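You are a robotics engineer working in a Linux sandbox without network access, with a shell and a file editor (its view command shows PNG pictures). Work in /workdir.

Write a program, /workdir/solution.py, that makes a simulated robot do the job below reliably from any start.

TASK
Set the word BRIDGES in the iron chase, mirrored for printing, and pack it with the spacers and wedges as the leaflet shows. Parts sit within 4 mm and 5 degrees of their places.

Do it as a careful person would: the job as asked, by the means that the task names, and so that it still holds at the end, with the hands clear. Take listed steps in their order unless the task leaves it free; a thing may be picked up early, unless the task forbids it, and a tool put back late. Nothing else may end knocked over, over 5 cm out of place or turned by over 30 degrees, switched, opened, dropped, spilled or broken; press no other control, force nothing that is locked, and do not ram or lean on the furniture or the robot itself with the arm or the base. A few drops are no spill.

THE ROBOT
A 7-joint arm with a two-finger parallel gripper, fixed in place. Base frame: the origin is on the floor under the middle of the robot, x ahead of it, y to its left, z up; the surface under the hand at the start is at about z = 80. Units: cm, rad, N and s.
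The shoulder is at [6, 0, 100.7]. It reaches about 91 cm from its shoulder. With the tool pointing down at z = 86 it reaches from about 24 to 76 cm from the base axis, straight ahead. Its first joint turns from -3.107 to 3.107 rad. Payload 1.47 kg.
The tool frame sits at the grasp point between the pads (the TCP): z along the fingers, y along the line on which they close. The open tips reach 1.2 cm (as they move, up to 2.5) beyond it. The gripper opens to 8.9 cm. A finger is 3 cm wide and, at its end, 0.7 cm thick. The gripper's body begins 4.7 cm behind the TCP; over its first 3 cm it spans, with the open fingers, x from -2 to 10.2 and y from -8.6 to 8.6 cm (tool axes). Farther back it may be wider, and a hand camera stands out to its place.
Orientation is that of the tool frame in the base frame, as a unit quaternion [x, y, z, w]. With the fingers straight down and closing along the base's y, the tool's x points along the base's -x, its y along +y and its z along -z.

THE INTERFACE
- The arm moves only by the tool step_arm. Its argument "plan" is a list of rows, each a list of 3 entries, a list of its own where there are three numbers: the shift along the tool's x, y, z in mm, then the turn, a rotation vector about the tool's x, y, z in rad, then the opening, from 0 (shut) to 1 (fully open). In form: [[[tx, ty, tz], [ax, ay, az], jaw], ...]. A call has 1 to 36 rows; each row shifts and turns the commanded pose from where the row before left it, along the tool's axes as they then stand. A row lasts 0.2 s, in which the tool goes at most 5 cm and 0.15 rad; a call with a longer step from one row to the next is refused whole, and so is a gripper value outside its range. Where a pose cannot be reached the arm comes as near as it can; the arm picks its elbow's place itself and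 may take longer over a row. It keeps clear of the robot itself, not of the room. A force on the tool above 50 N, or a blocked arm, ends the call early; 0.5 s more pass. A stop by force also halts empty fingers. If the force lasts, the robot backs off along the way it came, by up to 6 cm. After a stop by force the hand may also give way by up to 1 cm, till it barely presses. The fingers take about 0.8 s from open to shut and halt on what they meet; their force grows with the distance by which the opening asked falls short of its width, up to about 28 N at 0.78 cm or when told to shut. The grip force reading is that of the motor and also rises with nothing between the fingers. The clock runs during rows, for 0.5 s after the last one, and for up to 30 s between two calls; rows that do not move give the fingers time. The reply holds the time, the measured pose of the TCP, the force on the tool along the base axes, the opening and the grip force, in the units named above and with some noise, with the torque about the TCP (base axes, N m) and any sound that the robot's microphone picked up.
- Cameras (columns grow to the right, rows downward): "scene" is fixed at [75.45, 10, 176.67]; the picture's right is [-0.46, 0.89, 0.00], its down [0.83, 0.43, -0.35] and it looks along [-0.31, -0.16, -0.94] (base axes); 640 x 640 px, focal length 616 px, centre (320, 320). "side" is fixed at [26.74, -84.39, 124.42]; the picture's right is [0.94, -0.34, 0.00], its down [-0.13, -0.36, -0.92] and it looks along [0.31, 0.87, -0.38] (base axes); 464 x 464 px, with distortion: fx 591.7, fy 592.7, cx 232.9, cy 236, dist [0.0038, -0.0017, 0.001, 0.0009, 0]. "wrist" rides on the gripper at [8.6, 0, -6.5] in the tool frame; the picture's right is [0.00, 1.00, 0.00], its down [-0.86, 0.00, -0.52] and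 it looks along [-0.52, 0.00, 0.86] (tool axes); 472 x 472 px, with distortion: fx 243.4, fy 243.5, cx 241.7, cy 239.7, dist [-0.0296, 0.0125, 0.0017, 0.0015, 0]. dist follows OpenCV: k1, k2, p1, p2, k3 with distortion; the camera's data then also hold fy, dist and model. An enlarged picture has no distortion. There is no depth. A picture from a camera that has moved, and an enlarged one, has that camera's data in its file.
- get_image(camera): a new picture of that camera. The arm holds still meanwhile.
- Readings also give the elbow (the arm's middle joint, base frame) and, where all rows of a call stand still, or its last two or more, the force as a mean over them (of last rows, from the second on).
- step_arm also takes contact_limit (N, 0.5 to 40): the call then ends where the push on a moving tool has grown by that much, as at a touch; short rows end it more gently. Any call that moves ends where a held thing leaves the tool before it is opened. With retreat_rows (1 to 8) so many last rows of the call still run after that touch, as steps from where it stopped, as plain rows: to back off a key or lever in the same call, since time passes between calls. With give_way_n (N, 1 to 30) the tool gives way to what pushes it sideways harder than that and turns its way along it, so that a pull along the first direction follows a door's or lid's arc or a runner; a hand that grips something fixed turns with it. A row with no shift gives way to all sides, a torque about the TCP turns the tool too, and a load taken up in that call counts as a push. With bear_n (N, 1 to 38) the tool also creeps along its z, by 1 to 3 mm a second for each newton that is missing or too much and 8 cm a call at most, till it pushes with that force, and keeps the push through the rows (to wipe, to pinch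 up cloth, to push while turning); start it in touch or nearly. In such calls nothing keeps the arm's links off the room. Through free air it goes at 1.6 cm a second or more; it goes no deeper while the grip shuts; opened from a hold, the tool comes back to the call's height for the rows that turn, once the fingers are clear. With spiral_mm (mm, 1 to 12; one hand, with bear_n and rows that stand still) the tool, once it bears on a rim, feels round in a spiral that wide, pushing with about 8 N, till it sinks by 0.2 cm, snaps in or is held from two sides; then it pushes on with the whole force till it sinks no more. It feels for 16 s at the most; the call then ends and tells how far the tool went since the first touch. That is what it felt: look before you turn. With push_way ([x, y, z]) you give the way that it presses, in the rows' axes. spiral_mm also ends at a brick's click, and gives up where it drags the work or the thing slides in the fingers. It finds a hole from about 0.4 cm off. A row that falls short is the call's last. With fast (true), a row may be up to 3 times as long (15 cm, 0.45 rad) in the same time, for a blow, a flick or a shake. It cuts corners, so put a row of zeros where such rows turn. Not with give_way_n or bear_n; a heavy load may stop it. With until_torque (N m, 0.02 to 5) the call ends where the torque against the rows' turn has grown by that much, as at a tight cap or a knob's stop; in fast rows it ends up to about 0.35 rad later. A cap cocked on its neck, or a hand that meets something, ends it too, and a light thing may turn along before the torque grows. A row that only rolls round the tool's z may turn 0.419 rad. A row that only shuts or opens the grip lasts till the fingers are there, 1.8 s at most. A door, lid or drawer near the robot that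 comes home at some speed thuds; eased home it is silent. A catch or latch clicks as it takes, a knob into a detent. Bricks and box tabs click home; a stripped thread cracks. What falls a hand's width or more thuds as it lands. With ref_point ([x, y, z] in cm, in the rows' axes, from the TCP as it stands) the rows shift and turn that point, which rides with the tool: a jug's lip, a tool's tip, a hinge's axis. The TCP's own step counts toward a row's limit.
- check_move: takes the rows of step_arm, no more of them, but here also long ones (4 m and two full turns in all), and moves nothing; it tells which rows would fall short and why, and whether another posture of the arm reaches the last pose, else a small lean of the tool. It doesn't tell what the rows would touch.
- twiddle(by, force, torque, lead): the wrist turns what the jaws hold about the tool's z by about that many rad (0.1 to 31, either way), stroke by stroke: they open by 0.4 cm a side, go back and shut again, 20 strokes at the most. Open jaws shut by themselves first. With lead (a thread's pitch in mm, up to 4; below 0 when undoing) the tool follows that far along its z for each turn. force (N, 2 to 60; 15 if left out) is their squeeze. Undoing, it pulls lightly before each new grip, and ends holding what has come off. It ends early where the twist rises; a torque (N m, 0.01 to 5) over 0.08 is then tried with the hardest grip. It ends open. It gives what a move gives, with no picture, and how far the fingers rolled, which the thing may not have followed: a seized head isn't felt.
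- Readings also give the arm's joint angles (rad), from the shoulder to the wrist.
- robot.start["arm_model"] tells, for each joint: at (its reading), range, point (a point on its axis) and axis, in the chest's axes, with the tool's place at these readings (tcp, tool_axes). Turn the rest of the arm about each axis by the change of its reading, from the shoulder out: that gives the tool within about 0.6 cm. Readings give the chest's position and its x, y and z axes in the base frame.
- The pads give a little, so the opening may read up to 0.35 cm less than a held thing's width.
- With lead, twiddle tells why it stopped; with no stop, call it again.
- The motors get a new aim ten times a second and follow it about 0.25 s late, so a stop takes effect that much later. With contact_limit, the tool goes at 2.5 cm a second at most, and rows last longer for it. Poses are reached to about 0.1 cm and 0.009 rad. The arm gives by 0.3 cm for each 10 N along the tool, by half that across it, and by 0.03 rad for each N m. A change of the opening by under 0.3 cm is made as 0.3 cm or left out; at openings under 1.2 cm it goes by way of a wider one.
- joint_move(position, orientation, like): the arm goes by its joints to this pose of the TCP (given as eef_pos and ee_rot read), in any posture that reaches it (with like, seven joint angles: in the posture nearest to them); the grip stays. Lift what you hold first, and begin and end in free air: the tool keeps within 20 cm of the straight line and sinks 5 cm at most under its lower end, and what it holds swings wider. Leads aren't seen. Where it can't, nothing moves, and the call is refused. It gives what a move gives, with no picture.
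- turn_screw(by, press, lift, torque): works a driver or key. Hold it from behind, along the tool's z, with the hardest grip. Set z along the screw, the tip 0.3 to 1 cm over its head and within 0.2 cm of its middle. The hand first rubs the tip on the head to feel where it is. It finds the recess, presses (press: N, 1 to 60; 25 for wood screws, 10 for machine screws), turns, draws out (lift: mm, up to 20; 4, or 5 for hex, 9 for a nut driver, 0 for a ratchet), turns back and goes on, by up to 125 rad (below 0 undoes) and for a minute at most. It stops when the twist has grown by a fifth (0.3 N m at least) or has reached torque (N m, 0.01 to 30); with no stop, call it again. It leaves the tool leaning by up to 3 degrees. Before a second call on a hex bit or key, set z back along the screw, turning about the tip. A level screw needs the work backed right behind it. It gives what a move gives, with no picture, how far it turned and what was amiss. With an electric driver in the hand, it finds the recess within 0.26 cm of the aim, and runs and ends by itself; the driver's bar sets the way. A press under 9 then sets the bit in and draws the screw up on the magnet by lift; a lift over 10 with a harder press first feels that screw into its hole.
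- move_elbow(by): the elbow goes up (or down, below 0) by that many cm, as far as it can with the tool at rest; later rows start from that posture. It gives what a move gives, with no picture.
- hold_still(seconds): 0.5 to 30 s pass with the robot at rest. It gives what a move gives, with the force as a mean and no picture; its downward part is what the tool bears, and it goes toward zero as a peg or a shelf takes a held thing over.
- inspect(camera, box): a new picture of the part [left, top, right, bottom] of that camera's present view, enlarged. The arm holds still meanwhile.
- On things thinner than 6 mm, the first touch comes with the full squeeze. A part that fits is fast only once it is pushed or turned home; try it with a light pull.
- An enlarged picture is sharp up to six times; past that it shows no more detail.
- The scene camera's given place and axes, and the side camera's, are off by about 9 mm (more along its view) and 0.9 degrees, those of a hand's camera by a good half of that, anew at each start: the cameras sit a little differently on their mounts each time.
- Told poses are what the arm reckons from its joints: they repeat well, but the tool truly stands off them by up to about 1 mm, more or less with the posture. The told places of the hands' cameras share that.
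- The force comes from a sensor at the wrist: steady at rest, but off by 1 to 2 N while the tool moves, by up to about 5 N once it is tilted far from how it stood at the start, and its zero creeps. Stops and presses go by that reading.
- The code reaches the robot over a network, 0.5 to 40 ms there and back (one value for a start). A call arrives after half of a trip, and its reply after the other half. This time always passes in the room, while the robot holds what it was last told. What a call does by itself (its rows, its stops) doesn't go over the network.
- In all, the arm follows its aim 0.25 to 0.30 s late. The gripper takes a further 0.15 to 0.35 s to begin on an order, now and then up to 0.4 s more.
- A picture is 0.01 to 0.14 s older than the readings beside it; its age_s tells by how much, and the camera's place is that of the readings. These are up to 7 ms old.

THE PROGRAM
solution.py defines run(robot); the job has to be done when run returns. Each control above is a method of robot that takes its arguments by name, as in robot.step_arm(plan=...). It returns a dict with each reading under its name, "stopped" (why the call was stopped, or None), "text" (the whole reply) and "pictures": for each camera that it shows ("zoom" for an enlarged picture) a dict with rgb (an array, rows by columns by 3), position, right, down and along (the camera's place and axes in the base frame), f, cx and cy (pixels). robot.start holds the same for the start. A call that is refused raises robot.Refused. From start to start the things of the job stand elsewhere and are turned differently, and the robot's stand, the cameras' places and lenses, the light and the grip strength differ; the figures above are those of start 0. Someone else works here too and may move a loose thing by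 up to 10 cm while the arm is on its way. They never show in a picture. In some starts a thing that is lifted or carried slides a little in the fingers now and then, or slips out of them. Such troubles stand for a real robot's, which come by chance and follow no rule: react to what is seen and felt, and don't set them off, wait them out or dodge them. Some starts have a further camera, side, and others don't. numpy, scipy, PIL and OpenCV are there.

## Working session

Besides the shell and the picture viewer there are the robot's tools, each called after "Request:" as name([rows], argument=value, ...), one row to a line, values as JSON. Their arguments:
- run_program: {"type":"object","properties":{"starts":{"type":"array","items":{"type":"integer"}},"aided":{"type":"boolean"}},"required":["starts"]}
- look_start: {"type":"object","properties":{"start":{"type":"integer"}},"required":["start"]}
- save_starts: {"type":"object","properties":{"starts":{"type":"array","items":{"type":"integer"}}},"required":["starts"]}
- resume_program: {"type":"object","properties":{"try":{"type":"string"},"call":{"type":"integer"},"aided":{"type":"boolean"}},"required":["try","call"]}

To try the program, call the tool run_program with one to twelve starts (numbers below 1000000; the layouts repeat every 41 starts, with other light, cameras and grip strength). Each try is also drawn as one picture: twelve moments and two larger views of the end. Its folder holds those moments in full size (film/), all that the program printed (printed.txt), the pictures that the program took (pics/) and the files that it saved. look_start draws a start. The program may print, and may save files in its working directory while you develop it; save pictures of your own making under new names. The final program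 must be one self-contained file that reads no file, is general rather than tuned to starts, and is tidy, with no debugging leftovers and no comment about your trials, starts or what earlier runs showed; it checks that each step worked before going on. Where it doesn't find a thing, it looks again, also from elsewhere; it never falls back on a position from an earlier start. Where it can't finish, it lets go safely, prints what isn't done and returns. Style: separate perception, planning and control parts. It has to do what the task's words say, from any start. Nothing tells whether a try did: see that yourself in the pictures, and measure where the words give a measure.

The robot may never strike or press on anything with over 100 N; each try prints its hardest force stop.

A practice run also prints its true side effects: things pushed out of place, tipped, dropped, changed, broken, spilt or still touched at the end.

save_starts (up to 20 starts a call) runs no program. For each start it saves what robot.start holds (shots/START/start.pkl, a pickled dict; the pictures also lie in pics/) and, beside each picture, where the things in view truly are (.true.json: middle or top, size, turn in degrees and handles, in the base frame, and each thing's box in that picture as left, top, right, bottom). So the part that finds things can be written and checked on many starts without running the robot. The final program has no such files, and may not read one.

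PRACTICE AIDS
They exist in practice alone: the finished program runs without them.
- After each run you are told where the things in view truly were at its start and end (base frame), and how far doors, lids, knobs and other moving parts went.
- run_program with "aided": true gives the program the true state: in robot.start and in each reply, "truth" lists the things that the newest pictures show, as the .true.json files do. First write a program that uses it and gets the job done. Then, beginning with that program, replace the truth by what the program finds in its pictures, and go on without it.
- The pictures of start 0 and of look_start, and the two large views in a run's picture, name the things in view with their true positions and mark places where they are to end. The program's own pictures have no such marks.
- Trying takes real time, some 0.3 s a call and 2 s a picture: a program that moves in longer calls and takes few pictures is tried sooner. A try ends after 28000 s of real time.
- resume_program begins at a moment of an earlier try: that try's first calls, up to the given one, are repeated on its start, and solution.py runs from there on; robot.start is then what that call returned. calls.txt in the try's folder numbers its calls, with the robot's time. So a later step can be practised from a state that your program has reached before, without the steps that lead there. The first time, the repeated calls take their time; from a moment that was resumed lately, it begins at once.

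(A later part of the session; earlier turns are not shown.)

```bash
cd /workdir; cat src/control.py
```

```text
from arm import *


class Setback(Exception):
    """A step did not work; the job goes on after a new look at the thing that is in doubt."""

    def __init__(self, reason, doubted=None):
        super().__init__(reason)
        self.doubted = doubted


class Mover:
    """Takes the hand, and the part in it, round the things of the scene."""

    def __init__(self, arm, scene):
        self.arm, self.scene = arm, scene
        self.part = self.grip = None

    def body(self):
        """The hand and the part in it, in the tool frame."""
        hand = hand_boxes(self.arm.gap)
        return hand + self.part.shape.boxes.placed(inverse(self.grip.hold)) if self.part else hand

    def follow(self, way, **how):
        """Returns whether the way was free; a part that is no longer in the fingers is a setback."""
        arrived = self.arm.follow(way, **how)
        if self.part:
            self.part.pose = self.arm.tool @ inverse(self.grip.hold)
            if not arrived:
                self.arm.set_gap(0)
            if self.arm.gap < self.grip.width - 0.45:
                lost, self.part = self.part, None
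                self.scene.parts.remove(lost)
                raise Setback(f'the {lost.shape.name} slipped out', lost)
        return arrived

    def go(self, tool, **how):
        return self.follow([stance_of(tool, self.arm.aim[3])], **how)

    def ease_to(self, tool, limit):
        """Goes to a pose unless it touches something; after a touch it tries once more, slowly."""
        return any(self.go(tool, step=step, limit=limit) for step in (0.3, 0.08))

    def shift(self, *shifts, **how):
        """Goes through places that are each given from where the hand is now."""
        return self.follow([self.arm.aim + np.r_[shift, 0, 0, 0] for shift in shifts], **how)

    def rise(self, height):
        """Goes up along the pads."""
        way = way_out(self.arm.tool)
        return self.shift(way * height / way[2], step=1.2)

    def feel(self, way, distance, limit, beyond=0.5):
        """Goes along a way till a touch that is expected after a distance.  Returns how far it went."""
        start = self.arm.tool[:3, 3]

        def left():
            return distance - way @ (self.arm.tool[:3, 3] - start)

        if distance > 0.7:
            self.shift(way * (distance - 0.5), step=0.25, limit=limit + 2)
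        for _ in range(3):
            if self.shift(way * (left() + beyond), step=0.06, limit=limit) or left() < 0.22:
                break
        return distance - left()

    def travel(self, goal, then=()):
        """Goes to a stance by a free route, if there is one from whose end the stances in then are in reach."""
        bench = self.scene.bench
        level = (bench.chase.pose[2, 3] if bench else TABLE) + (3.3 if self.part else 5)
        ways = routes(self.arm.aim, goal, self.body(), self.scene.obstacles(self.part), level)
        for way in itertools.islice(ways, 3):
            if self.arm.can_follow([*way, *then]):
                if not self.follow(way, step=3.0 if self.part else 4.5):
                    raise Setback(f'the arm was stopped: {self.arm.reply["stopped"]}')
                return True
        return False

    def unwind(self):
        """Takes the arm's plain posture, high over the near part of the table."""
        hub = np.array([40, 0, TABLE + 36, 0, 0, 0])
        for lean, heading in itertools.product((0, 0.5, 1), (0, self.arm.aim[3])):
            if self.travel(hub + [0, 0, 0, heading, 0, -lean]) and self.arm.unwind(hub):
                return

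    def get_ready(self):
        """Shuts the fingers, which frees the camera's view, and goes up to the plain posture."""
        self.arm.opening = 0
        self.shift(Z * max(TABLE + 34 - self.arm.aim[2], 0))
        self.unwind()


class Scout:
    """Takes the wrist camera about and has the scene brought up to date."""

    def __init__(self, mover):
        self.mover, self.arm, self.scene = mover, mover.arm, mover.scene
        self.lens = Lens(self.arm.robot.start['pictures']['wrist'], self.arm.tool)
        self.chance = np.random.default_rng(0)
        self.misses = 0     # surveys in a row that have left a part unknown

    def snap(self, point, radius):
        """A view of the surroundings of a point from where the hand is."""
        local = carry(inverse(self.arm.tool @ self.lens.mount), point)
        half = np.clip(radius / local[2] * self.lens.focal, 45, self.lens.size.min() / 2)
        middle = np.clip(local[:2] / local[2] * self.lens.focal + self.lens.centre, half, self.lens.size - half)
        picture = self.arm.picture('wrist', [*(middle - half), *(middle + half)])
        return View(picture, self.arm.tool, self.arm.gap, self.lens)

    def aim_at(self, point, way, distance, headings=None, over=None):
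        """Brings the camera to where it sees a point along about a way, with the hand over a height."""
        if headings is None:
            headings = [self.arm.aim[3], *np.radians([-135, -90, -45, 0, 45, 90, 135])]
        obstacles = self.scene.obstacles()
        if over:
            obstacles += Boxes.spanning((-100, 200, -150, 150, 0, over - 1.5))
        stances = viewpoints(point, way, distance, headings, self.lens.mount, self.arm.aim, self.mover.body(),
                             obstacles, self.scene.blockers_at(point))
        return any(self.mover.travel(stance) for stance in itertools.islice(stances, 0, 24, 4))

    def look(self, point, ways, distance, radius, **how):
        """Views of a point along those of the ways that the arm can manage."""
        return [self.snap(point, radius) for way in ways if self.aim_at(point, way, distance, **how)]

    def find_bench(self):
        """Finds and measures the board, the chase and the leaflet; failing that, tries again from other places."""
        for shift in (0 * X, -5 * X + 9 * Y, 4 * X - 9 * Y):
            self.scene.bench, self.lens.mount = None, self.lens.told
            views = self.overview(shift)
            if self.scene.bench and self.measure_chase(views):
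                return
        raise Setback('the board with the chase was not found')

    def overview(self, shift):
        """Looks over the table from high up, strip by strip, until the bench is found.  Returns the views."""
        scene, views = self.scene, []
        self.mover.get_ready()
        scene.clutter = Boxes.spanning((25, 200, -150, 150, 0, TABLE + 24))
        for x, ys in ((58, (-22, 0, 22)), (48, (40, 0, -40)), (68, (-30, 0, 30))):
            for y in ys:
                views += self.look(shift + [x, y, TABLE], [-Z], 42, np.inf, headings=[0.0], over=TABLE + 30)
            bench = find_bench(views, TABLE) if views else None
            if bench and min(thing.match for thing in vars(bench).values()) > LIKELY:
                scene.bench, scene.clutter = bench, Boxes()
                break
        return views

    def measure_chase(self, views):
        """Looks at the chase from all sides, and calibrates the camera on it.  Returns whether that worked."""
        bench, middle = self.scene.bench, self.scene.bench.chase.centre
        for heading, way, distance in ((90, (0.1, 0, -1), 30), (90, (0.2, -0.55, -1), 21), (90, (0.1, 0.25, -1), 21),
                                       (0, (0.5, 0, -1), 22), (0, (0.05, 0, -1), 22), (-90, (0.1, -0.25, -1), 21),
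                                       (-90, (0.2, 0.55, -1), 21), (-90, (0.1, 0, -1), 30)):
            views += self.look(middle, [way], distance, 13.5, headings=[np.radians(heading)], over=bench.table + 8)
        calibrate(bench, views)
        return bench.chase.match >= LIKELY

    def sweep(self, middle, half_size, spacing, distance):
        """Views from over an area, back and forth; and whole pictures from there too, as long as no part is known."""
        bench, views, wide = self.scene.bench, [], []
        xs, ys = (np.linspace(-half, half, int(np.ceil(2 * half / spacing - 0.4)) + 1) for half in half_size)
        headings, over = ([0.0], 29) if distance > 30 else (None, 10)
        for k, y in enumerate(ys if self.arm.aim[1] < middle[1] else ys[::-1]):
            for x in xs[::-1 if k % 2 else 1]:
                point = np.array([middle[0] + x, middle[1] + y, bench.chase.pose[2, 3]])
                if self.aim_at(point, -Z, distance, headings, bench.table + over):
                    views.append(self.snap(point, 0.55 * distance))
                    wide += [] if self.scene.parts else [self.snap(point, np.inf)]
        return views, wide

    def survey(self, middle, half_size, spacing, distance):
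        """Looks an area over for the parts that are not known; while none is, also for other things that stand tall."""
        scene, bench = self.scene, self.scene.bench
        views, wide = self.sweep(middle, half_size, spacing, distance)
        if not views:
            return
        for part in [part for part in scene.parts if not scene.in_chase(part)]:
            scene.confirm(part, views)
        plan = Plan(views, middle, np.array(half_size) + 0.3 * distance, bench.table, bench.leaflet.solid)
        found, litter = find_parts(without(PARTS, scene.parts), views, plan, bench, scene.parts, self.misses)
        scene.parts += found
        self.misses = self.misses + 1 if without(PARTS, scene.parts) else 0
        if wide:
            scene.litter, scene.clutter = litter, find_clutter(wide, bench, scene.parts)

    def survey_all(self):
        """Surveys the board and the table round it, from other places each time."""
        shift = self.chance.uniform(-4, 4, 3) if self.scene.parts else 0
        self.survey(self.scene.bench.chase.centre + shift, (14, 40), 15, 38)

    def search_round(self, point):
        """Surveys the surroundings of a point from nearer by."""
        self.survey(point + self.chance.uniform(-1.5, 1.5, 3), (8, 8), 9, 27)

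    def close_views(self, part):
        """Views of a part from either side; a letter that is not upright is seen from before and behind."""
        out = unit(part.centre * [1, 1, 0])
        side = 0.4 * np.cross(Z, out)
        ways = [0.35 * out + side - Z, 0.1 * out - side - Z]
        if part.shape.kind == 'letter' and part.pose[2, 2] < 0.5:
            face = unit(part.pose[:3, 2 if part.pose[2, 2] > -0.5 else 0] * [1, 1, 0])
            ways = [0.8 * face - Z, -0.8 * face - Z, 0.4 * np.cross(Z, face) - Z]
        return self.look(part.centre, ways, 17 + part.shape.radius, 5.5 + 0.7 * part.shape.radius)

    def examine(self, part, open_shapes):
        """Looks closely at a part and its neighbours.  It may turn out to be another of the open shapes, or gone."""
        scene, views = self.scene, self.close_views(part)
        if not views:
            raise Setback(f'there is no view of the {part.shape.name}')
        best = recognise(part, [shape for shape in open_shapes if shape.kind == 'letter'], views, scene)
        if best.match < LIKELY:
            scene.parts.remove(part)
            raise Setback(f'the {part.shape.name} is not where it was', part)
        for other in scene.others(part):
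            if other.shape is best.shape is not part.shape:
                other.shape = part.shape
        part.adopt(best)
        for other in scene.others(part):
            if other.boxes.gaps(part.boxes, 4).min() < 4 and not scene.in_chase(other):
                scene.confirm(other, views)
        return views

    def check_forme(self, slots):
        """Looks at the chase and at all that is in it, and into the slots of parts that are not known."""
        scene, bench, side = self.scene, self.scene.bench, np.sign(self.arm.aim[3])
        ways = [(0.5, -0.25 * side, -1), (0.03, 0.25 * side, -1)]
        views = self.look(bench.chase.centre + 1.5 * Z, ways, 21, 14)
        if not scene.refit_chase(views):
            wide = self.look(bench.chase.centre, ways, 38, np.inf, over=bench.table + 29)
            found = find_chase(wide, bench.board) if wide else None
            if not found or found.match < LIKELY:
                raise Setback('the chase is not to be seen')
            scene.move_chase(Thing(CHASE, shifted(found.pose, Z * (bench.chase.pose[2, 3] - found.pose[2, 3]))))
            views = self.look(bench.chase.centre + 1.5 * Z, ways, 21, 14)
            scene.refit_chase(views)
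        for part in [part for part in scene.parts if scene.in_chase(part, 1)]:
            scene.confirm(part, views)
        for slot in slots:
            if slot.shape in without(PARTS, scene.parts):
                guess = track(Thing(slot.shape, bench.chase.pose @ slot.place), views, scene.blockers(), bench, 1)
                scene.parts += choose([guess], [slot.shape], scene.parts, bench, 0.5)

    def check_place(self, part, views):
        """Takes a last look at a part from just over it, and fits it anew in that and earlier views."""
        view, blockers = self.snap(part.centre, 4 + part.shape.radius), self.scene.blockers(part)
        part.adopt(track(part, [*views, view], blockers, self.scene.bench))
        if judge(Thing(part.shape, part.pose), [view], blockers, 0.1).match < DOUBTFUL:
            self.scene.parts.remove(part)
            raise Setback(f'the {part.shape.name} is no longer there', part)

    def check_hold(self):
        """Looks at the part in the fingers and at what lies under it.  Returns the view."""
        part, grip = self.mover.part, self.mover.grip
        view = self.snap(part.centre, np.inf if part.shape.radius > 3 or self.scene.in_chase(part, 3) else 6)
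        part.adopt(fit_held(part, view, self.arm.gap))
        grip.hold = inverse(part.pose) @ self.arm.tool
        return view


class Handler:
    """Takes, puts, turns over and pushes the parts."""

    def __init__(self, mover, scout):
        self.mover, self.scout, self.arm, self.scene = mover, scout, mover.arm, mover.scene

    def pick(self, part, grips, views):
        """Lifts a part with the first of the grips that the arm can reach.  Returns False if there is none."""
        for grip in itertools.islice(grips, 6):
            tool = part.pose @ grip.frame @ grip.hold
            back = way_out(tool) * (3 + np.ptp(part.boxes.corners()[..., 2]) / 4)
            if self.mover.travel(stance_of(shifted(tool, back)), [stance_of(tool)]):
                self.arm.set_gap(grip.opening)
                self.scout.check_place(part, views)
                wanted = part.pose @ grip.frame @ grip.hold
                if np.linalg.norm((wanted - tool)[:3, 3]) < 0.5:
                    tool = squared(wanted, tool)
                self.mover.go(shifted(tool, back))
                self.lift(part, grip, tool)
                return True
        return False

    def lift(self, part, grip, tool):
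        """Takes the open fingers down to a pose round a part, shuts them, checks their gap and goes up."""
        mover, arm, name = self.mover, self.arm, part.shape.name
        if not mover.ease_to(tool, 4):
            raise Setback(f'the fingers met something beside the {name}', part)
        if not -0.45 < arm.set_gap(0) - grip.width < max(0.3, grip.opening - grip.width - 0.9):
            arm.set_gap(grip.opening)
            raise Setback(f'the fingers did not close on the {name} as they should', part)
        mover.part, mover.grip = part, replace(grip, hold=inverse(pinched(part, arm.tool, grip)) @ arm.tool)
        mover.shift(3 * Z, step=1.0)

    def let_go(self, play):
        """Opens the fingers by a play and takes them up off the part."""
        self.mover.part = None
        self.arm.set_gap(max(self.arm.gap, self.mover.grip.width) + play)
        self.mover.rise(3.2)

    def touch_down(self, landings):
        """Lowers the part in the fingers onto a free spot, in one of the landings.  Returns whether it could."""
        mover, part, grip = self.mover, self.mover.part, self.mover.grip
        poses = (pose for landing in landings
                 for pose in itertools.islice(free_spots(part, grip, landing, self.scene), 0, 24, 6))
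        for pose in itertools.islice(poses, 16):
            if mover.travel(stance_of(shifted(pose @ grip.hold, 2.5 * Z)), [stance_of(pose @ grip.hold)]):
                mover.feel(-Z, 2.5, 2)
                return True
        return False

    def put_down(self):
        """Puts the part in the fingers on a free spot, or else on what is under it."""
        part = self.mover.part
        self.scout.check_hold()
        if not self.touch_down(landing for _, landing in landings(part, [self.mover.grip])):
            self.mover.feel(-Z, part.boxes.lowest() - self.scene.bench.table, 2)
        part.pose = settled(part)
        self.let_go(1.2)

    def roll_over(self):
        """Sets the lying spacer in the fingers on one edge and tips it upright with the upper finger."""
        mover, part = self.mover, self.mover.part
        mover.grip.opening = mover.grip.width + 0.3
        if not self.touch_down(rolled_landings(part)):
            return self.put_down()
        way = -unit(self.arm.tool[:3, 2] * [1, 1, 0])
        mover.part = None
        self.arm.set_gap(mover.grip.opening)
        mover.shift(0.5 * way + 0.28 * Z, 1.5 * way + 0.4 * Z, step=0.1)
        mover.shift(2.5 * Z, step=0.5)
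        part.pose = settled(part, np.cross(Z, way) * (np.pi / 2 - ROLL))

    def free_hand(self):
        """Goes up, and puts down what is in the fingers."""
        self.mover.rise(3)
        if self.mover.part:
            self.put_down()

    def set_in(self, slot):
        """Takes the part in the fingers into the chase, up against its neighbour, and lets it go."""
        mover, part, chase, planned = self.mover, self.mover.part, self.scene.bench.chase, self.mover.grip.hold
        if not mover.travel(stance_of(self.tool_at_entry(slot, 3.0))):
            raise Setback(f'there is no way to the place of the {slot.name}')
        if not self.scene.refit_chase([self.scout.check_hold()], part):
            raise Setback('the chase is not where it was', chase)
        if not slot.allows(planned, mover.grip.hold):
            raise Setback(f'the {slot.name} has slid in the fingers')
        self.enter(slot)
        if np.any(slot.slide):
            self.slide_home(slot)
        if not slot.drop:
            mover.feel(-Z, part.pose[2, 3] - chase.pose[2, 3] - CHASE_FLOOR, 2)
        part.pose = shifted(part.pose, -Z * slot.drop)
        self.let_go(0.5)

    def tool_at_entry(self, slot, height, offset=(0, 0)):
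        """The tool pose that has the part in the fingers at a height over its slot's entry."""
        return self.scene.bench.chase.pose @ slot.on_way_in(height, offset) @ self.mover.grip.hold

    def enter(self, slot):
        """Lowers the part in the fingers at its slot's entry; after a touch, a little to either side of that."""
        across = np.cross(Z, slot.slide)[:2] if np.any(slot.slide) else Y[:2]
        for offset in (0, 0.2, -0.2):
            self.mover.go(self.tool_at_entry(slot, 3.0, offset * across))
            if self.mover.ease_to(self.tool_at_entry(slot, slot.dip, offset * across), 2.5):
                return
            self.mover.shift(Z * 0.8)
        raise Setback(f'something is in the way of the {slot.name}', self.scene.bench.chase)

    def slide_home(self, slot):
        """Slides the part in the fingers from the entry till it touches its neighbour, and levels it there."""
        mover, way = self.mover, self.scene.bench.chase.pose[:3, :3] @ slot.slide
        mover.feel(way, -np.dot(slot.entry, slot.slide[:2]), 1.3, slot.overrun)
        if slot.tilt:
            end = mover.part.pose[:3, 3] + way * slot.shape.size[0] / 2
            level = turned_about(pose_of(self.arm.aim), end, np.cross(way, Z) * slot.tilt)
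            mover.go(level, step=0.1, turn=0.01, limit=3)
            mover.shift(-0.1 * way, step=0.05, limit=2)

    def fingertips_over(self, tools, height):
        """Brings the shut fingers over one of some poses, and returns that one."""
        self.arm.set_gap(0)
        for tool in sorted(tools, key=lambda tool: abs(stance_of(tool)[3] - self.arm.aim[3])):
            if self.mover.travel(stance_of(shifted(tool, height * Z))):
                return tool
        raise Setback('there is no way for the fingertips')

    def snug(self, part, slot):
        """Presses a wedge down, or pushes another part up to its place.  Returns False if the fingers don't fit."""
        if slot.shape.kind == 'wedge':
            self.press(part, max(slot.error(part, self.scene.bench.chase)[0][2], 0))
            return True
        plan = push_plan(part, slot, self.scene)
        if plan:
            self.push(part, *plan)
        return bool(plan)

    def press(self, part, proud):
        """Presses on the knob of a wedge that stands proud of its place."""
        self.fingertips_over(fingertip_poses(carry(part.pose, Z * part.shape.size[2]), self.scene.bench.chase), 1)
        gone = self.mover.feel(-Z, 1 + proud, 6)
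        part.pose = shifted(part.pose, -Z * np.clip(gone - 1, 0, proud))
        self.mover.rise(2.5)

    def push(self, part, spot, way, run_up, distance):
        """Lowers the fingertips at a spot and pushes a part along a way till it is stopped."""
        mover, chase = self.mover, self.scene.bench.chase
        if not mover.ease_to(self.fingertips_over(fingertip_poses(spot, chase), 2.2), 3):
            raise Setback(f'the fingers met something beside the {part.shape.name}', chase)
        gone = mover.feel(way, run_up + distance, 1.2, 0.35)
        part.pose = shifted(part.pose, way * np.clip(gone - run_up, 0, max(distance, 0)))
        mover.shift(-0.5 * way, -0.5 * way + 2.5 * Z, step=1.2)

    def drag(self, part):
        """Slides a part that cannot be gripped into the open, with the fingertips bearing on its top."""
        plan = drag_plan(part, self.scene)
        if not plan:
            self.scene.parts.remove(part)
            raise Setback(f'the {part.shape.name} cannot be taken', part)
        tool, shift = plan
        self.fingertips_over([tool], 1.5)
        self.mover.feel(-Z, 1.5, 2, 1.5)
        self.mover.shift(shift, step=0.12, bear=3)
        self.mover.rise(3)
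        part.pose = shifted(part.pose, shift)
```

```bash
cd /workdir; cat src/planning.py
```

```text
from detect import *
# ======================================================================================
# Planning: the places in the chase
# ======================================================================================

JOINT = 0.02    # the gap that is aimed at between neighbours in the chase


@dataclass(eq=False)
class Slot:
    """A part's place in the chase and its way in, both in the chase's frame (x to the right, y away)."""
    name: str
    shape: Shape
    place: np.ndarray
    entry: tuple = (0, 0)       # where it is lowered, from its place
    dip: float = 0.5            # how far over the floor its lowest edge is while it slides
    slide: tuple = (0, 0, 0)    # the way in which it slides up to its neighbour
    overrun: float = 0.1        # how far beyond its place it may slide in feeling for that
    tilt: float = 0.0           # how far its leading end hangs down till then
    drop: float = 0.0           # how far over the floor it is let go

    def error(self, part, chase):
        """How a part is shifted and turned from its place."""
        variants = [part, part.turned()] if part.shape.symmetric else [part]
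        turns = [rotvec_of((inverse(chase.pose) @ v.pose)[:3, :3] @ self.place[:3, :3].T) for v in variants]
        return carry(inverse(chase.pose), part.centre) - self.shape.centre(self.place), min(turns, key=np.linalg.norm)

    def is_filled_by(self, part, chase):
        """Whether a part is seen to sit well within the 4 mm and 5 degrees that are allowed."""
        shift, turn = self.error(part, chase)
        return part.match > LIKELY and np.linalg.norm(shift) < 0.29 and np.linalg.norm(turn) < 0.065

    def is_near(self, part, chase):
        """Whether pushing, or pressing a wedge, will bring a part into its place."""
        shift, turn = self.error(part, chase)
        if self.shape.kind == 'wedge':
            return (np.abs(shift) < [0.27, 0.3, 0.8]).all() and np.linalg.norm(turn) < 0.15
        return (shift > [-1.3, -2.6, -0.3]).all() and (shift < 0.3).all() and (np.abs(turn) < [0.08, 0.08, 0.3]).all()

    def on_way_in(self, height, offset):
        """The part's pose at the entry, with its lowest edge at a height over the floor."""
        end = self.place[:3, 3] + np.array(self.slide) * self.shape.size[0] / 2
        tilted = turned_about(self.place, end, np.cross(Z, self.slide) * self.tilt)
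        return shifted(tilted, [*np.add(self.entry, offset), height])

    def allows(self, planned, hold):
        """Whether a hold is still close enough to the planned one to set the part with it."""
        change = inverse(planned) @ hold
        sideways = 1.5 if self.shape is LONG_SPACER else 0.5 if self.shape.kind == 'wedge' else 0.25
        turn = np.linalg.norm(rotvec_of(change[:3, :3]))
        return abs(change[0, 3]) < sideways and -0.5 < change[2, 3] < 0.2 and turn < 0.1


def layout():
    """The slots in the leaflet's order.  The word runs from right to left, as its print is its mirror image."""
    right, far = np.array(CHASE_ROOM) / 2
    spacer, wedge = LONG_SPACER.size[1], LONG_WEDGE.size[1]
    row = far - spacer - LETTER_LENGTH / 2 - 2 * JOINT
    near = row - (LETTER_LENGTH + spacer) / 2 - JOINT
    beside = {'entry': (-0.6, -1.2), 'slide': X}
    endwise = {'dip': 0.45, 'slide': X, 'overrun': 0.3, 'tilt': 0.05}

    def place(x, y, yaw=0.0):
        return make_pose((x, y, CHASE_FLOOR), spin(Z * yaw))

    slots = [Slot('far spacer', LONG_SPACER, place(0, far - spacer / 2 - JOINT), entry=(-0.5, -1.8), **endwise)]
    edge = right
    for letter in LETTERS:
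        edge -= JOINT + letter.size[0]
        slots.append(Slot(letter.name, letter, place(edge + letter.size[0] / 2, row), **beside))
    return slots + [
        Slot('short spacer', SHORT_SPACER, place(edge - JOINT - spacer / 2, row, np.pi / 2), **beside),
        Slot('near spacer', LONG_SPACER, place(0, near), entry=(-0.5, -1.3), drop=0.45, **endwise),
        Slot('long wedge', LONG_WEDGE, place(0, wedge / 2 - far + 3 * JOINT)),
        Slot('short wedge', SHORT_WEDGE, place(wedge / 2 - right + 4 * JOINT, row, np.pi / 2),
             entry=(0, 0.45), dip=1.25, slide=-Y, overrun=0.15, tilt=0.2)]


def assign(slots, scene):
    """For each slot the nearest part of its shape that no earlier slot has taken, or None."""
    free, chosen = list(scene.parts), {}
    for slot in slots:
        chosen[slot] = min((part for part in free if part.shape is slot.shape), default=None,
                           key=lambda part: np.linalg.norm(slot.error(part, scene.bench.chase)[0]))
        free = [part for part in free if part is not chosen[slot]]
    return chosen


def later_parts(slot, slots, scene):
    """The known parts for the slots after a slot, in their order."""
    parts = assign(slots, scene)
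    return [parts[later] for later in slots[slots.index(slot) + 1:] if parts[later]]


# ======================================================================================
# Planning: reach, routes and viewpoints
# ======================================================================================

SHOULDER = np.array([6.0, 0.0, 100.7])
WRIST_BACK, WRIST_ASIDE = 24.7, 7.6     # where the wrist bends: behind the TCP, and off the tool's axis
LONGEST_REACH = 61.0                    # from the shoulder to the wrist
WIDEST_HEADING = 2.6                    # from the way out from the robot


def stretch(tools):
    """How far the arm has to stretch for tool poses, less what it can."""
    fingers = tools[..., :3, 2]
    arm = tools[..., :3, 3] - WRIST_BACK * fingers - SHOULDER
    along = (arm * fingers).sum(-1)
    return np.hypot(along, np.linalg.norm(arm - along[..., None] * fingers, axis=-1) - WRIST_ASIDE) - LONGEST_REACH


def strain(tools):
    """The stretch, but infinite where the wrist cannot roll so far."""
    fingers, side, place = tools[..., :3, 2], tools[..., :3, 0], tools[..., :3, 3]
    level = side[..., :2] + fingers[..., :2] * (side[..., 2] / (1 - fingers[..., 2] + 1e-9))[..., None]
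    roll = wrap(np.arctan2(level[..., 1], level[..., 0]) - np.arctan2(place[..., 1], place[..., 0]))
    return np.where(np.abs(roll) < WIDEST_HEADING, stretch(tools), np.inf)


def lean_of(tools):
    """How far the fingers are from pointing straight down."""
    return np.arccos(np.clip(-tools[..., 2, 2], -1, 1))


def routes(start, goal, body, obstacles, level):
    """Free ways between two stances, shortest first.  On a long way the body keeps over a level."""
    def via(stance, height, back):
        rise = max(height - body.placed(pose_of(stance)).lowest(), 0)
        return stance + np.r_[-np.clip(stance[0] - 38, 0, back), 0, rise, 0, 0, 0]

    def margin(stance):
        return min(body.clearances(pose_of(stance), obstacles, 1.0)[0] - 0.05, 0.8)

    def free(a, b, least):
        tools = np.array([pose_of(s) for s in between(a, b, 1.2, 0.08)])
        return stretch(tools).max() < 1.5 and body.clearances(tools, obstacles, 1.0).min() > least

    first, last = margin(start), margin(goal)
    if np.linalg.norm((goal - start) * [1, 1, 0, 10, 10, 10]) < 6 and free(start, goal, min(first, last)):
        yield [goal]
    for rise, back in sorted(itertools.product((0, 2.5, 6, 12, 20, 27), (0, 6, 13, 22)), key=sum):
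        a, b = via(start, level + rise, back), via(goal, level + rise, back)
        if free(start, a, first) and free(b, goal, last) and free(a, b, 0.75):
            yield [a, b, goal]


def viewpoints(point, way, distance, headings, mount, now, body, obstacles, blockers):
    """Stances from which the camera sees a point along about a way, the best first.

    For the sake of reach and room, the line of sight may give outwards and the camera may stand farther off.
    """
    outward, tools, costs = unit([*point[:2], 0]), [], []
    gives, extras, angles = (0, 0.1, 0.2, 0.35, 0.55, 0.8), (0, 2, 5, 10, 16), (0.25, 0.42)
    for give, extra, heading, angle in itertools.product(gives, extras, headings, angles):
        ray, upright = unit(unit(way) + give * outward), pointing(heading)
        axes = swing(upright @ [-np.sin(angle), 0, np.cos(angle)], ray) @ upright
        tools.append(make_pose(point - (distance + extra) * ray - axes @ mount[:3, 3], axes))
        costs.append(6 * give + 0.15 * extra + 0.4 * abs(heading - now[3]) + lean_of(tools[-1]) + 3 * angle)
    tools, costs = np.array(tools), np.array(costs)
    usable = (strain(tools) < 0) & (np.hypot(*tools[:, :2, 3].T) > 28) & (lean_of(tools) < 0.9)
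    for tool in tools[usable][np.argsort(costs[usable])]:
        eye = carry(tool, mount[:3, 3])
        if body.clearances(tool, obstacles, 2)[0] > 1.5 and not blockers.hide(eye, point[None])[0]:
            yield stance_of(tool)


# ======================================================================================
# Planning: grips, and spots to put a part down
# ======================================================================================

ROLL = 0.52     # how far the hand rolls a lying spacer before it tips it over


@dataclass
class Grip:
    """A way to pinch a part."""
    frame: np.ndarray       # the pose in which the part is taken to be, from where it lies
    hold: np.ndarray        # the tool's pose in that frame
    width: float            # of the part between the pads
    opening: float          # of the fingers on their way to it
    merit: float = 0.0


def best_first(grips):
    return sorted(grips, key=lambda grip: -grip.merit)


def workable(part, pose, holds, width, merits, scene, skew=0.0):
    """Those of the holds, all of one width, that the hand can take on a part that is taken to be at a pose."""
    tools = pose @ holds
    keep = (strain(tools) < 0) & (lean_of(tools) < 1.1)
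    holds, tools, merits = holds[keep], tools[keep], merits[keep]
    frame, obstacles, grips = inverse(part.pose) @ pose, scene.obstacles(part) + part.boxes, []
    above = tools + make_pose(1.5 * way_out(tools)) - np.eye(4)
    pinching = finger_boxes(width).clearances(tools, scene.obstacles(part), 0.45)
    body = (palm_boxes(width + 1.2 + 3 * skew) + wrist_boxes()).clearances(tools, obstacles, 1.5)
    for play in (0.6, 0.3):
        opening = width + 2 * play + 3 * skew
        room = np.min([pinching, *(finger_boxes(opening).clearances(t, obstacles, 0.45) for t in (tools, above))], 0)
        total = merits + 5 * np.minimum(room, play) + body - lean_of(tools) - 0.3 * np.maximum(strain(tools) + 3, 0)
        grips += [Grip(frame, holds[i], width, opening, total[i]) for i in np.flatnonzero((room > 0.1) & (body > 0.4))]
    return grips


def setting_grips(part, slot, scene):
    """Grips with which a part goes straight into its slot, the best first.

    The fingertips stay over the chase's wall.  Beside a neighbour, the part juts out of the fingers towards it.
    """
    turn, shape = slot.place[:3, :3].T, part.shape
    across, along = np.abs(turn.T @ np.ptp(np.reshape(shape.handle, (3, 2)), axis=1))[:2]
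    if shape.kind == 'wedge':
        options = [(Y, along, 0, 2.6)] + [(X, across, 0, 2.6)] * (shape is SHORT_WEDGE)
    elif shape is LONG_SPACER:
        options = [(Y, along, offset, 0.9) for offset in (0, -2, 2, -4, 4)]
    else:
        options = [(Y, along, across / 2 - 0.25 - FINGER_HALF_WIDTH, 1.15 if shape.kind == 'letter' else 1.08)]
    grips = []
    for (closing, width, offset, height), sign in itertools.product(options, (1, -1)):
        hold = hold_at(turn @ [offset, 0, height], sign * turn @ closing, -Z, width)
        tool = scene.bench.chase.pose @ slot.place @ hold
        room = (palm_boxes(width + 0.5) + wrist_boxes()).clearances(tool, scene.obstacles(part), 1)[0]
        if room > 0.5 and strain(tool) < 0:
            for pose in [part.pose, part.turned().pose][:1 + shape.symmetric]:
                roll = abs(stance_of(pose @ hold)[3] - stance_of(tool)[3])
                merit = room - 0.25 * abs(offset) - 0.1 * roll
                grips += workable(part, pose, hold[None], width, np.array([merit]), scene)
    return best_first(grips)


def pinches(part, axis, sink):
    """Holds across one axis of a part's handle, and their merits, which grow with the area that the pads cover."""
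    span = np.reshape(part.shape.handle, (3, 2))
    middle, sizes, closing = span.mean(1), np.ptp(span, axis=1), np.eye(3)[axis]
    face = grid(*[0 if i == axis else np.arange(0.05, size, 0.1) - size / 2 for i, size in enumerate(sizes)])
    offsets = np.arange(-3, 4) * max(0.4, (sizes.max() / 2 - 3) / 3)
    leans = spin(closing * np.radians(np.arange(0, 360, 7.5))[:, None]) @ (Y if axis == 2 else -Z)
    holds, merits = [], []
    for fingers, offset in itertools.product(leans[leans @ part.pose[2, :3] < -0.45], offsets):
        side = np.cross(closing, fingers)
        covered = (face @ fingers)[np.abs(face @ side - offset) < FINGER_HALF_WIDTH]
        for depth in covered.min() + np.arange(0.25, 2.3, 0.25) if len(covered) else ():
            area = 0.01 * (covered < depth).sum()
            if area > 0.25:
                tip = middle + offset * side + (depth + sink) * fingers
                holds += [hold_at(tip, sign * closing, fingers, sizes[axis]) for sign in (1, -1)]
                scant = area < 0.5 or depth - covered.min() < 0.4
                merits += [1.5 * np.log(min(area, 2.5)) - 0.25 * abs(offset) - 30 * scant] * 2
    return np.reshape(holds, (-1, 4, 4)), np.array(merits)


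def loose_grips(part, scene, skew=np.zeros(3)):
    """All grips on a part where it lies: across any pair of faces, leaning along the pads by any angle.

    With a skew (a rotation vector) the pads are not parallel to the faces.
    """
    pose, grips = turned_about(part.pose, part.centre, skew), []
    widths = np.ptp(np.reshape(part.shape.handle, (3, 2)), axis=1)
    for axis, width in enumerate(widths[:3 if part.shape.kind == 'spacer' else 2]):
        if width <= WIDEST_GAP - 2 and abs(part.pose[2, axis]) <= 0.75:
            holds, merits = pinches(part, axis, width / 2 * abs(pose[2, axis] - part.pose[2, axis]))
            clear = finger_boxes(width + 0.1).clearances(holds, part.shape.boxes, 0.1) > 0
            grips += workable(part, pose, holds[clear], width, merits[clear], scene, np.linalg.norm(skew))
    return best_first(grips)


def attitudes_for(part):
    """The attitudes in which to put a part down, each with its worth: upright, on a side, or as it lies."""
    up = part.pose[2, :3]
    resting = np.eye(3)[np.argmax(np.abs(up))] * np.sign(up[np.argmax(np.abs(up))])
    ups = [(Z, 20)] + [(-Z, 20)] * (part.shape.kind == 'spacer')
    if resting[2] < -0.5:
        ups += [(way, 10) for way in (X, -X, Y, -Y)]
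    elif resting[2] < 0.5:
        ups.append((resting, 0))
    return [(swing(way, Z) if way[2] > -0.5 else spin(X * np.pi), worth) for way, worth in ups]


def grounded(shape, attitude):
    """The pose in which a shape in an attitude stands over the origin."""
    pose = make_pose(rotation=attitude)
    return shifted(pose, -Z * shape.boxes.placed(pose).lowest() - shape.centre(pose) * [1, 1, 0])


def landing_poses(part, closing):
    """Poses over the origin in which a part may be let go, some slanting about the pads' axis, and their worths."""
    shape, poses, worths = part.shape, [], []
    steepest = 0.18 if min(shape.size[:2]) < 0.6 * shape.size[2] else 0.31
    for (attitude, worth), slant in itertools.product(attitudes_for(part), (0, 0.09, -0.09, 0.17, -0.17, 0.3, -0.3)):
        if abs(slant) < steepest and (shape.radius < 3 or not slant or abs(closing[0]) > 0.9):
            poses.append(grounded(shape, attitude @ spin(slant * closing)))
            worths.append(worth - 6 * abs(slant))
    return np.array(poses), np.array(worths)


def landings(part, grips):
    """Grips, each with a pose over the origin in which it can let the part go on a level top, the best first."""
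    found, cache = [], {}
    for grip in grips:
        key = (*np.round(grip.hold[:3, 1], 2), grip.opening)
        if key not in cache:
            hand = finger_boxes(grip.width) + finger_boxes(grip.opening), palm_boxes(grip.opening) + wrist_boxes()
            cache[key] = *landing_poses(part, grip.hold[:3, 1]), [boxes.corners().reshape(-1, 3) for boxes in hand]
        poses, worths, corners = cache[key]
        tools = poses @ grip.hold
        fingers, body = ((points @ tools[:, 2, :3].T).min(0) + tools[:, 2, 3] for points in corners)
        totals = grip.merit + worths + 5 * np.minimum(fingers, 0.4) + np.minimum(body, 1.2) - lean_of(tools)
        usable = (fingers > 0.12) & (body > 0.4) & (lean_of(tools) < 1.15)
        found += [(totals[i], grip, poses[i]) for i in np.flatnonzero(usable)]
    return [(grip, pose) for _, grip, pose in sorted(found, key=lambda row: -row[0])]


def borne_poses(shape, landing, board):
    """Poses like the landing, wholly on the board or on the table just before it; and which are on the board."""
    spots = np.concatenate([grid(np.arange(-30, 31, 2.5), np.arange(-7, 8, 2), BOARD.size[2]),
                            grid(np.arange(-28, 29, 4), -14.5, 0)])
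    turns = spin(Z * np.arange(12)[:, None] * np.pi / 6)
    poses = (board.pose @ make_pose(spots[:, None], turns) @ landing).reshape(-1, 4, 4)
    corners = shape.boxes.placed(inverse(board.pose) @ poses).corners().reshape(len(poses), -1, 3)
    on_board = corners[..., 2].min(1) > BOARD.size[2] / 2
    within = (np.abs(corners[..., :2]) < np.array(BOARD.size[:2]) / 2 - 0.3).all(axis=(1, 2))
    borne = np.where(on_board, within, corners[..., 1].min(1) > -17.5)
    return poses[borne], on_board[borne]


def free_spots(part, grip, landing, scene):
    """Poses like the landing with room round them for the part and the hand, and in easy reach; the best first."""
    poses, on_board = borne_poses(part.shape, landing, scene.bench.board)
    tools, upright = poses @ grip.hold, make_pose(poses[:, :3, 3] + 3.5 * Z, pointing(0))
    keep = (strain(tools) < -1) & (strain(upright) < -3)
    poses, tools, on_board = poses[keep], tools[keep], on_board[keep]
    corners = part.shape.boxes.placed(landing).corners().reshape(-1, 3)
    footprint = Boxes.spanning(np.c_[corners.min(0), corners.max(0)])
    neighbours = boxes_of(scene.others(part) + [scene.bench.chase]) + scene.clutter + scene.bench.leaflet.boxes.grown(4)
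    room = footprint.clearances(poses @ inverse(landing) @ make_pose(0.01 * Z), neighbours, 4.0)
    wrists = tools[:, :3, 3] - WRIST_BACK * tools[:, :3, 2]
    costs = (0.03 * np.linalg.norm(poses[:, :2, 3] - part.centre[:2], axis=1) - room + 1.5 * ~on_board
             + 0.1 * np.abs(np.hypot(*wrists[:, :2].T) - 52) + 0.2 * np.abs(np.arctan2(tools[:, 1, 0], tools[:, 0, 0])))
    hand, obstacles = hand_boxes(grip.opening), scene.obstacles(part)
    fingers = np.arange(len(hand)) < len(finger_boxes(0))
    for i in [i for i in np.argsort(costs) if room[i] > 1.6][:300]:
        littered = not on_board[i] and (part.shape.boxes.placed(poses[i]).distances(scene.litter) < 2).sum() > 20
        if not littered and (hand.placed(tools[i]).gaps(obstacles, 1) > np.where(fingers, 0.1, 0.35)).all():
            yield poses[i]


def staging_grips(part, scene):
    """Grips with which a part can be put down on a free spot, upright if possible, the best first.

    A small part that the hand cannot take squarely may be taken askew: leaning outwards, or turned.
    """
    outwards = unit(np.cross(part.centre, Z))
    skews = [lean * outwards + turn * Z for lean in (0, 0.14, 0.27, 0.4) for turn in (0, 0.25, -0.25)]
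    skews.sort(key=np.linalg.norm)
    for skew in skews if part.shape.radius < 3 else skews[:1]:
        tried = []
        for grip, landing in landings(part, loose_grips(part, scene, skew)):
            tool = landing @ grip.hold
            if len(tried) < 25 and not any(np.allclose(tool[:3, :3], other, atol=0.05) for other in tried):
                tried.append(tool[:3, :3])
                if next(free_spots(part, grip, landing, scene), None) is not None:
                    yield grip


def rolling_grips(part, scene):
    """Grips on the upper third of a long spacer that lies on its side, the best first."""
    if part.shape is not LONG_SPACER or abs(part.pose[2, 1]) < 0.9:
        return []
    up, width = Y * np.sign(part.pose[2, 1]), LONG_SPACER.size[2]
    offsets, signs = grid(np.arange(-4, 5, 2), [1, -1], 0).T[:2]
    holds = [hold_at(offset * X + width / 2 * Z + 0.15 * up, sign * Z, -up, width)
             for offset, sign in zip(offsets, signs)]
    return best_first(workable(part, part.pose, np.array(holds), width, -0.25 * np.abs(offsets), scene))


def rolled_landings(part):
    """Poses over the origin in which a spacer that lay on its side stands on one edge, rolled either way."""
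    flat = swing(Y * np.sign(part.pose[2, 1]), Z)
    return [grounded(part.shape, spin(X * roll) @ flat) for roll in (ROLL, -ROLL)]


def squared(tool, planned):
    """A tool pose moved to where it is wanted, with the planned fingers' direction."""
    return make_pose(tool[:3, 3], swing(tool[:3, 2], planned[:3, 2]) @ tool[:3, :3])


def pinched(part, tool, grip):
    """A part's pose once the pads have squared and centred it."""
    pose = part.pose @ grip.frame
    handle = carry(pose, np.reshape(part.shape.handle, (3, 2)).mean(1))
    pose = turned_about(pose, handle, rotvec_of(swing(pose[:3, :3] @ grip.hold[:3, 1], tool[:3, 1])))
    return shifted(pose, tool[:3, 1] * (tool[:3, 1] @ (tool[:3, 3] - handle)))


def settled(part, roll=np.zeros(3)):
    """A part's pose once it has rolled over its lowest edge and sunk onto its nearest face."""
    corners = part.boxes.corners().reshape(-1, 3)
    pivot = corners[np.argmin(corners[:, 2])]
    pose = turned_about(part.pose, pivot, roll)
    axis = np.argmax(np.abs(pose[2, :3]))
    pose = turned_about(pose, pivot, rotvec_of(swing(pose[:3, axis] * np.sign(pose[2, axis]), Z)))
    return righted(Thing(part.shape, pose)).pose


# ======================================================================================
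# Planning: making room, and pushing with the fingertips
# ======================================================================================


def hindrances(part, loose, scene):
    """Those of the loose parts that keep the hand from a part, or the part from being slid free; nearest first."""
    def frees(gone):
        cleared = replace(scene, parts=[other for other in scene.parts if other not in gone])
        return loose_grips(part, cleared) or (drag_plan(part, cleared) and not drag_plan(part, scene))

    gaps = {other: other.boxes.gaps(part.boxes, 7).min() for other in loose if other is not part}
    near = sorted((other for other in gaps if gaps[other] < 7), key=gaps.get)
    return [other for other in near if frees([other])] or (near if near and frees(near) else [])


def drag_plan(part, scene):
    """A pose of the shut fingers on a part's top, and the shift that slides it furthest into the open; or None."""
    obstacles = scene.obstacles(part)
    beside = obstacles[obstacles.tops() > part.boxes.lowest() + 0.4]
    angles = np.arange(16) * np.pi / 8
    shifts = np.concatenate([np.c_[np.cos(angles), np.sin(angles), 0 * angles] * length for length in (0.7, 1.5, 3)])
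    steps = part.pose + make_pose(np.linspace(0, 1, 5)[:, None, None] * shifts) - np.eye(4)
    rooms = part.shape.boxes.clearances(steps, beside, 3).reshape(5, -1)
    middle = Boxes.spanning(np.clip(part.shape.handle, -2.5, 4))
    gains = middle.clearances(steps[-1], beside, 3) - middle.clearances(part.pose, beside, 3)
    merits = np.where((rooms.min(0) > min(rooms[0, 0], 0.2) - 0.1) & (gains > 0.3), gains, -np.inf)
    merits -= 0.05 * np.linalg.norm(part.centre + shifts - scene.bench.board.centre, axis=1)
    top, across = np.r_[part.centre[:2], part.boxes.tops().max()], unit(np.cross(Z, part.pose[:3, 0] + 1e-3 * Y))
    offsets = grid([0, -1, 1, -2.5, 2.5], [0, -0.5, 0.5], 0) * [min(part.shape.radius / 3, 1), 1, 0]
    for offset, sign in itertools.product(offsets, (1, -1)):
        tool = hold_at(top + offset[0] * np.cross(across, Z) + offset[1] * across, sign * across, -Z, 0)
        if np.isfinite(merits.max()) and strain(tool) < 0 and hand_boxes(0).clearances(tool, obstacles, 1)[0] > 0.1:
            return tool, shifts[np.argmax(merits)]
    return None


def fingertip_poses(point, chase):
    """The two poses of the shut fingers, tips at a point, in which their flat backs face the chase's long sides."""
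    return [hold_at(point, sign * chase.pose[:3, 1], -Z, 0) for sign in (1, -1)]


def push_plan(part, slot, scene):
    """How the shut fingertips push a part up to its place, first away from the robot, then to the right.

    Returns their first spot, the way, the distance to the part and the distance from there; None if they don't fit.
    """
    chase = scene.bench.chase
    shift = slot.error(part, chase)[0]
    way = X if shift[1] > -0.15 and shift[0] < -0.15 and part.shape is not LONG_SPACER else Y
    corners = part.shape.boxes.placed(inverse(chase.pose) @ part.pose).corners().reshape(-1, 3)
    middle = corners.mean(0)
    face = middle + way * ((corners - middle) @ way).min()
    low = part.shape is LONG_SPACER and face[1] > 0
    height = CHASE_FLOOR + (0.4 if low else 1.2)
    thickness = FINGER_HALF_WIDTH if way is X else 1.3 if low or part.shape.kind == 'letter' else 0.8
    run_up, distance = 0.5, (slot.shape.boxes.placed(slot.place).corners() @ way).min() - face @ way
    for aside in (0, 0.5, 1.05, -0.5, -1.05):
        spots = face * [1, 1, 0] + height * Z + aside * np.cross(Z, way) - thickness * way
        spots = carry(chase.pose, spots + np.outer([-run_up, distance - 0.35], way))
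        tools = np.array([fingertip_poses(spot, chase)[0] for spot in spots])
        if finger_boxes(0).clearances(tools, scene.obstacles(part), 1).min() > 0.05:
            return spots[0], chase.pose[:3, :3] @ way, run_up, distance
    return None
```

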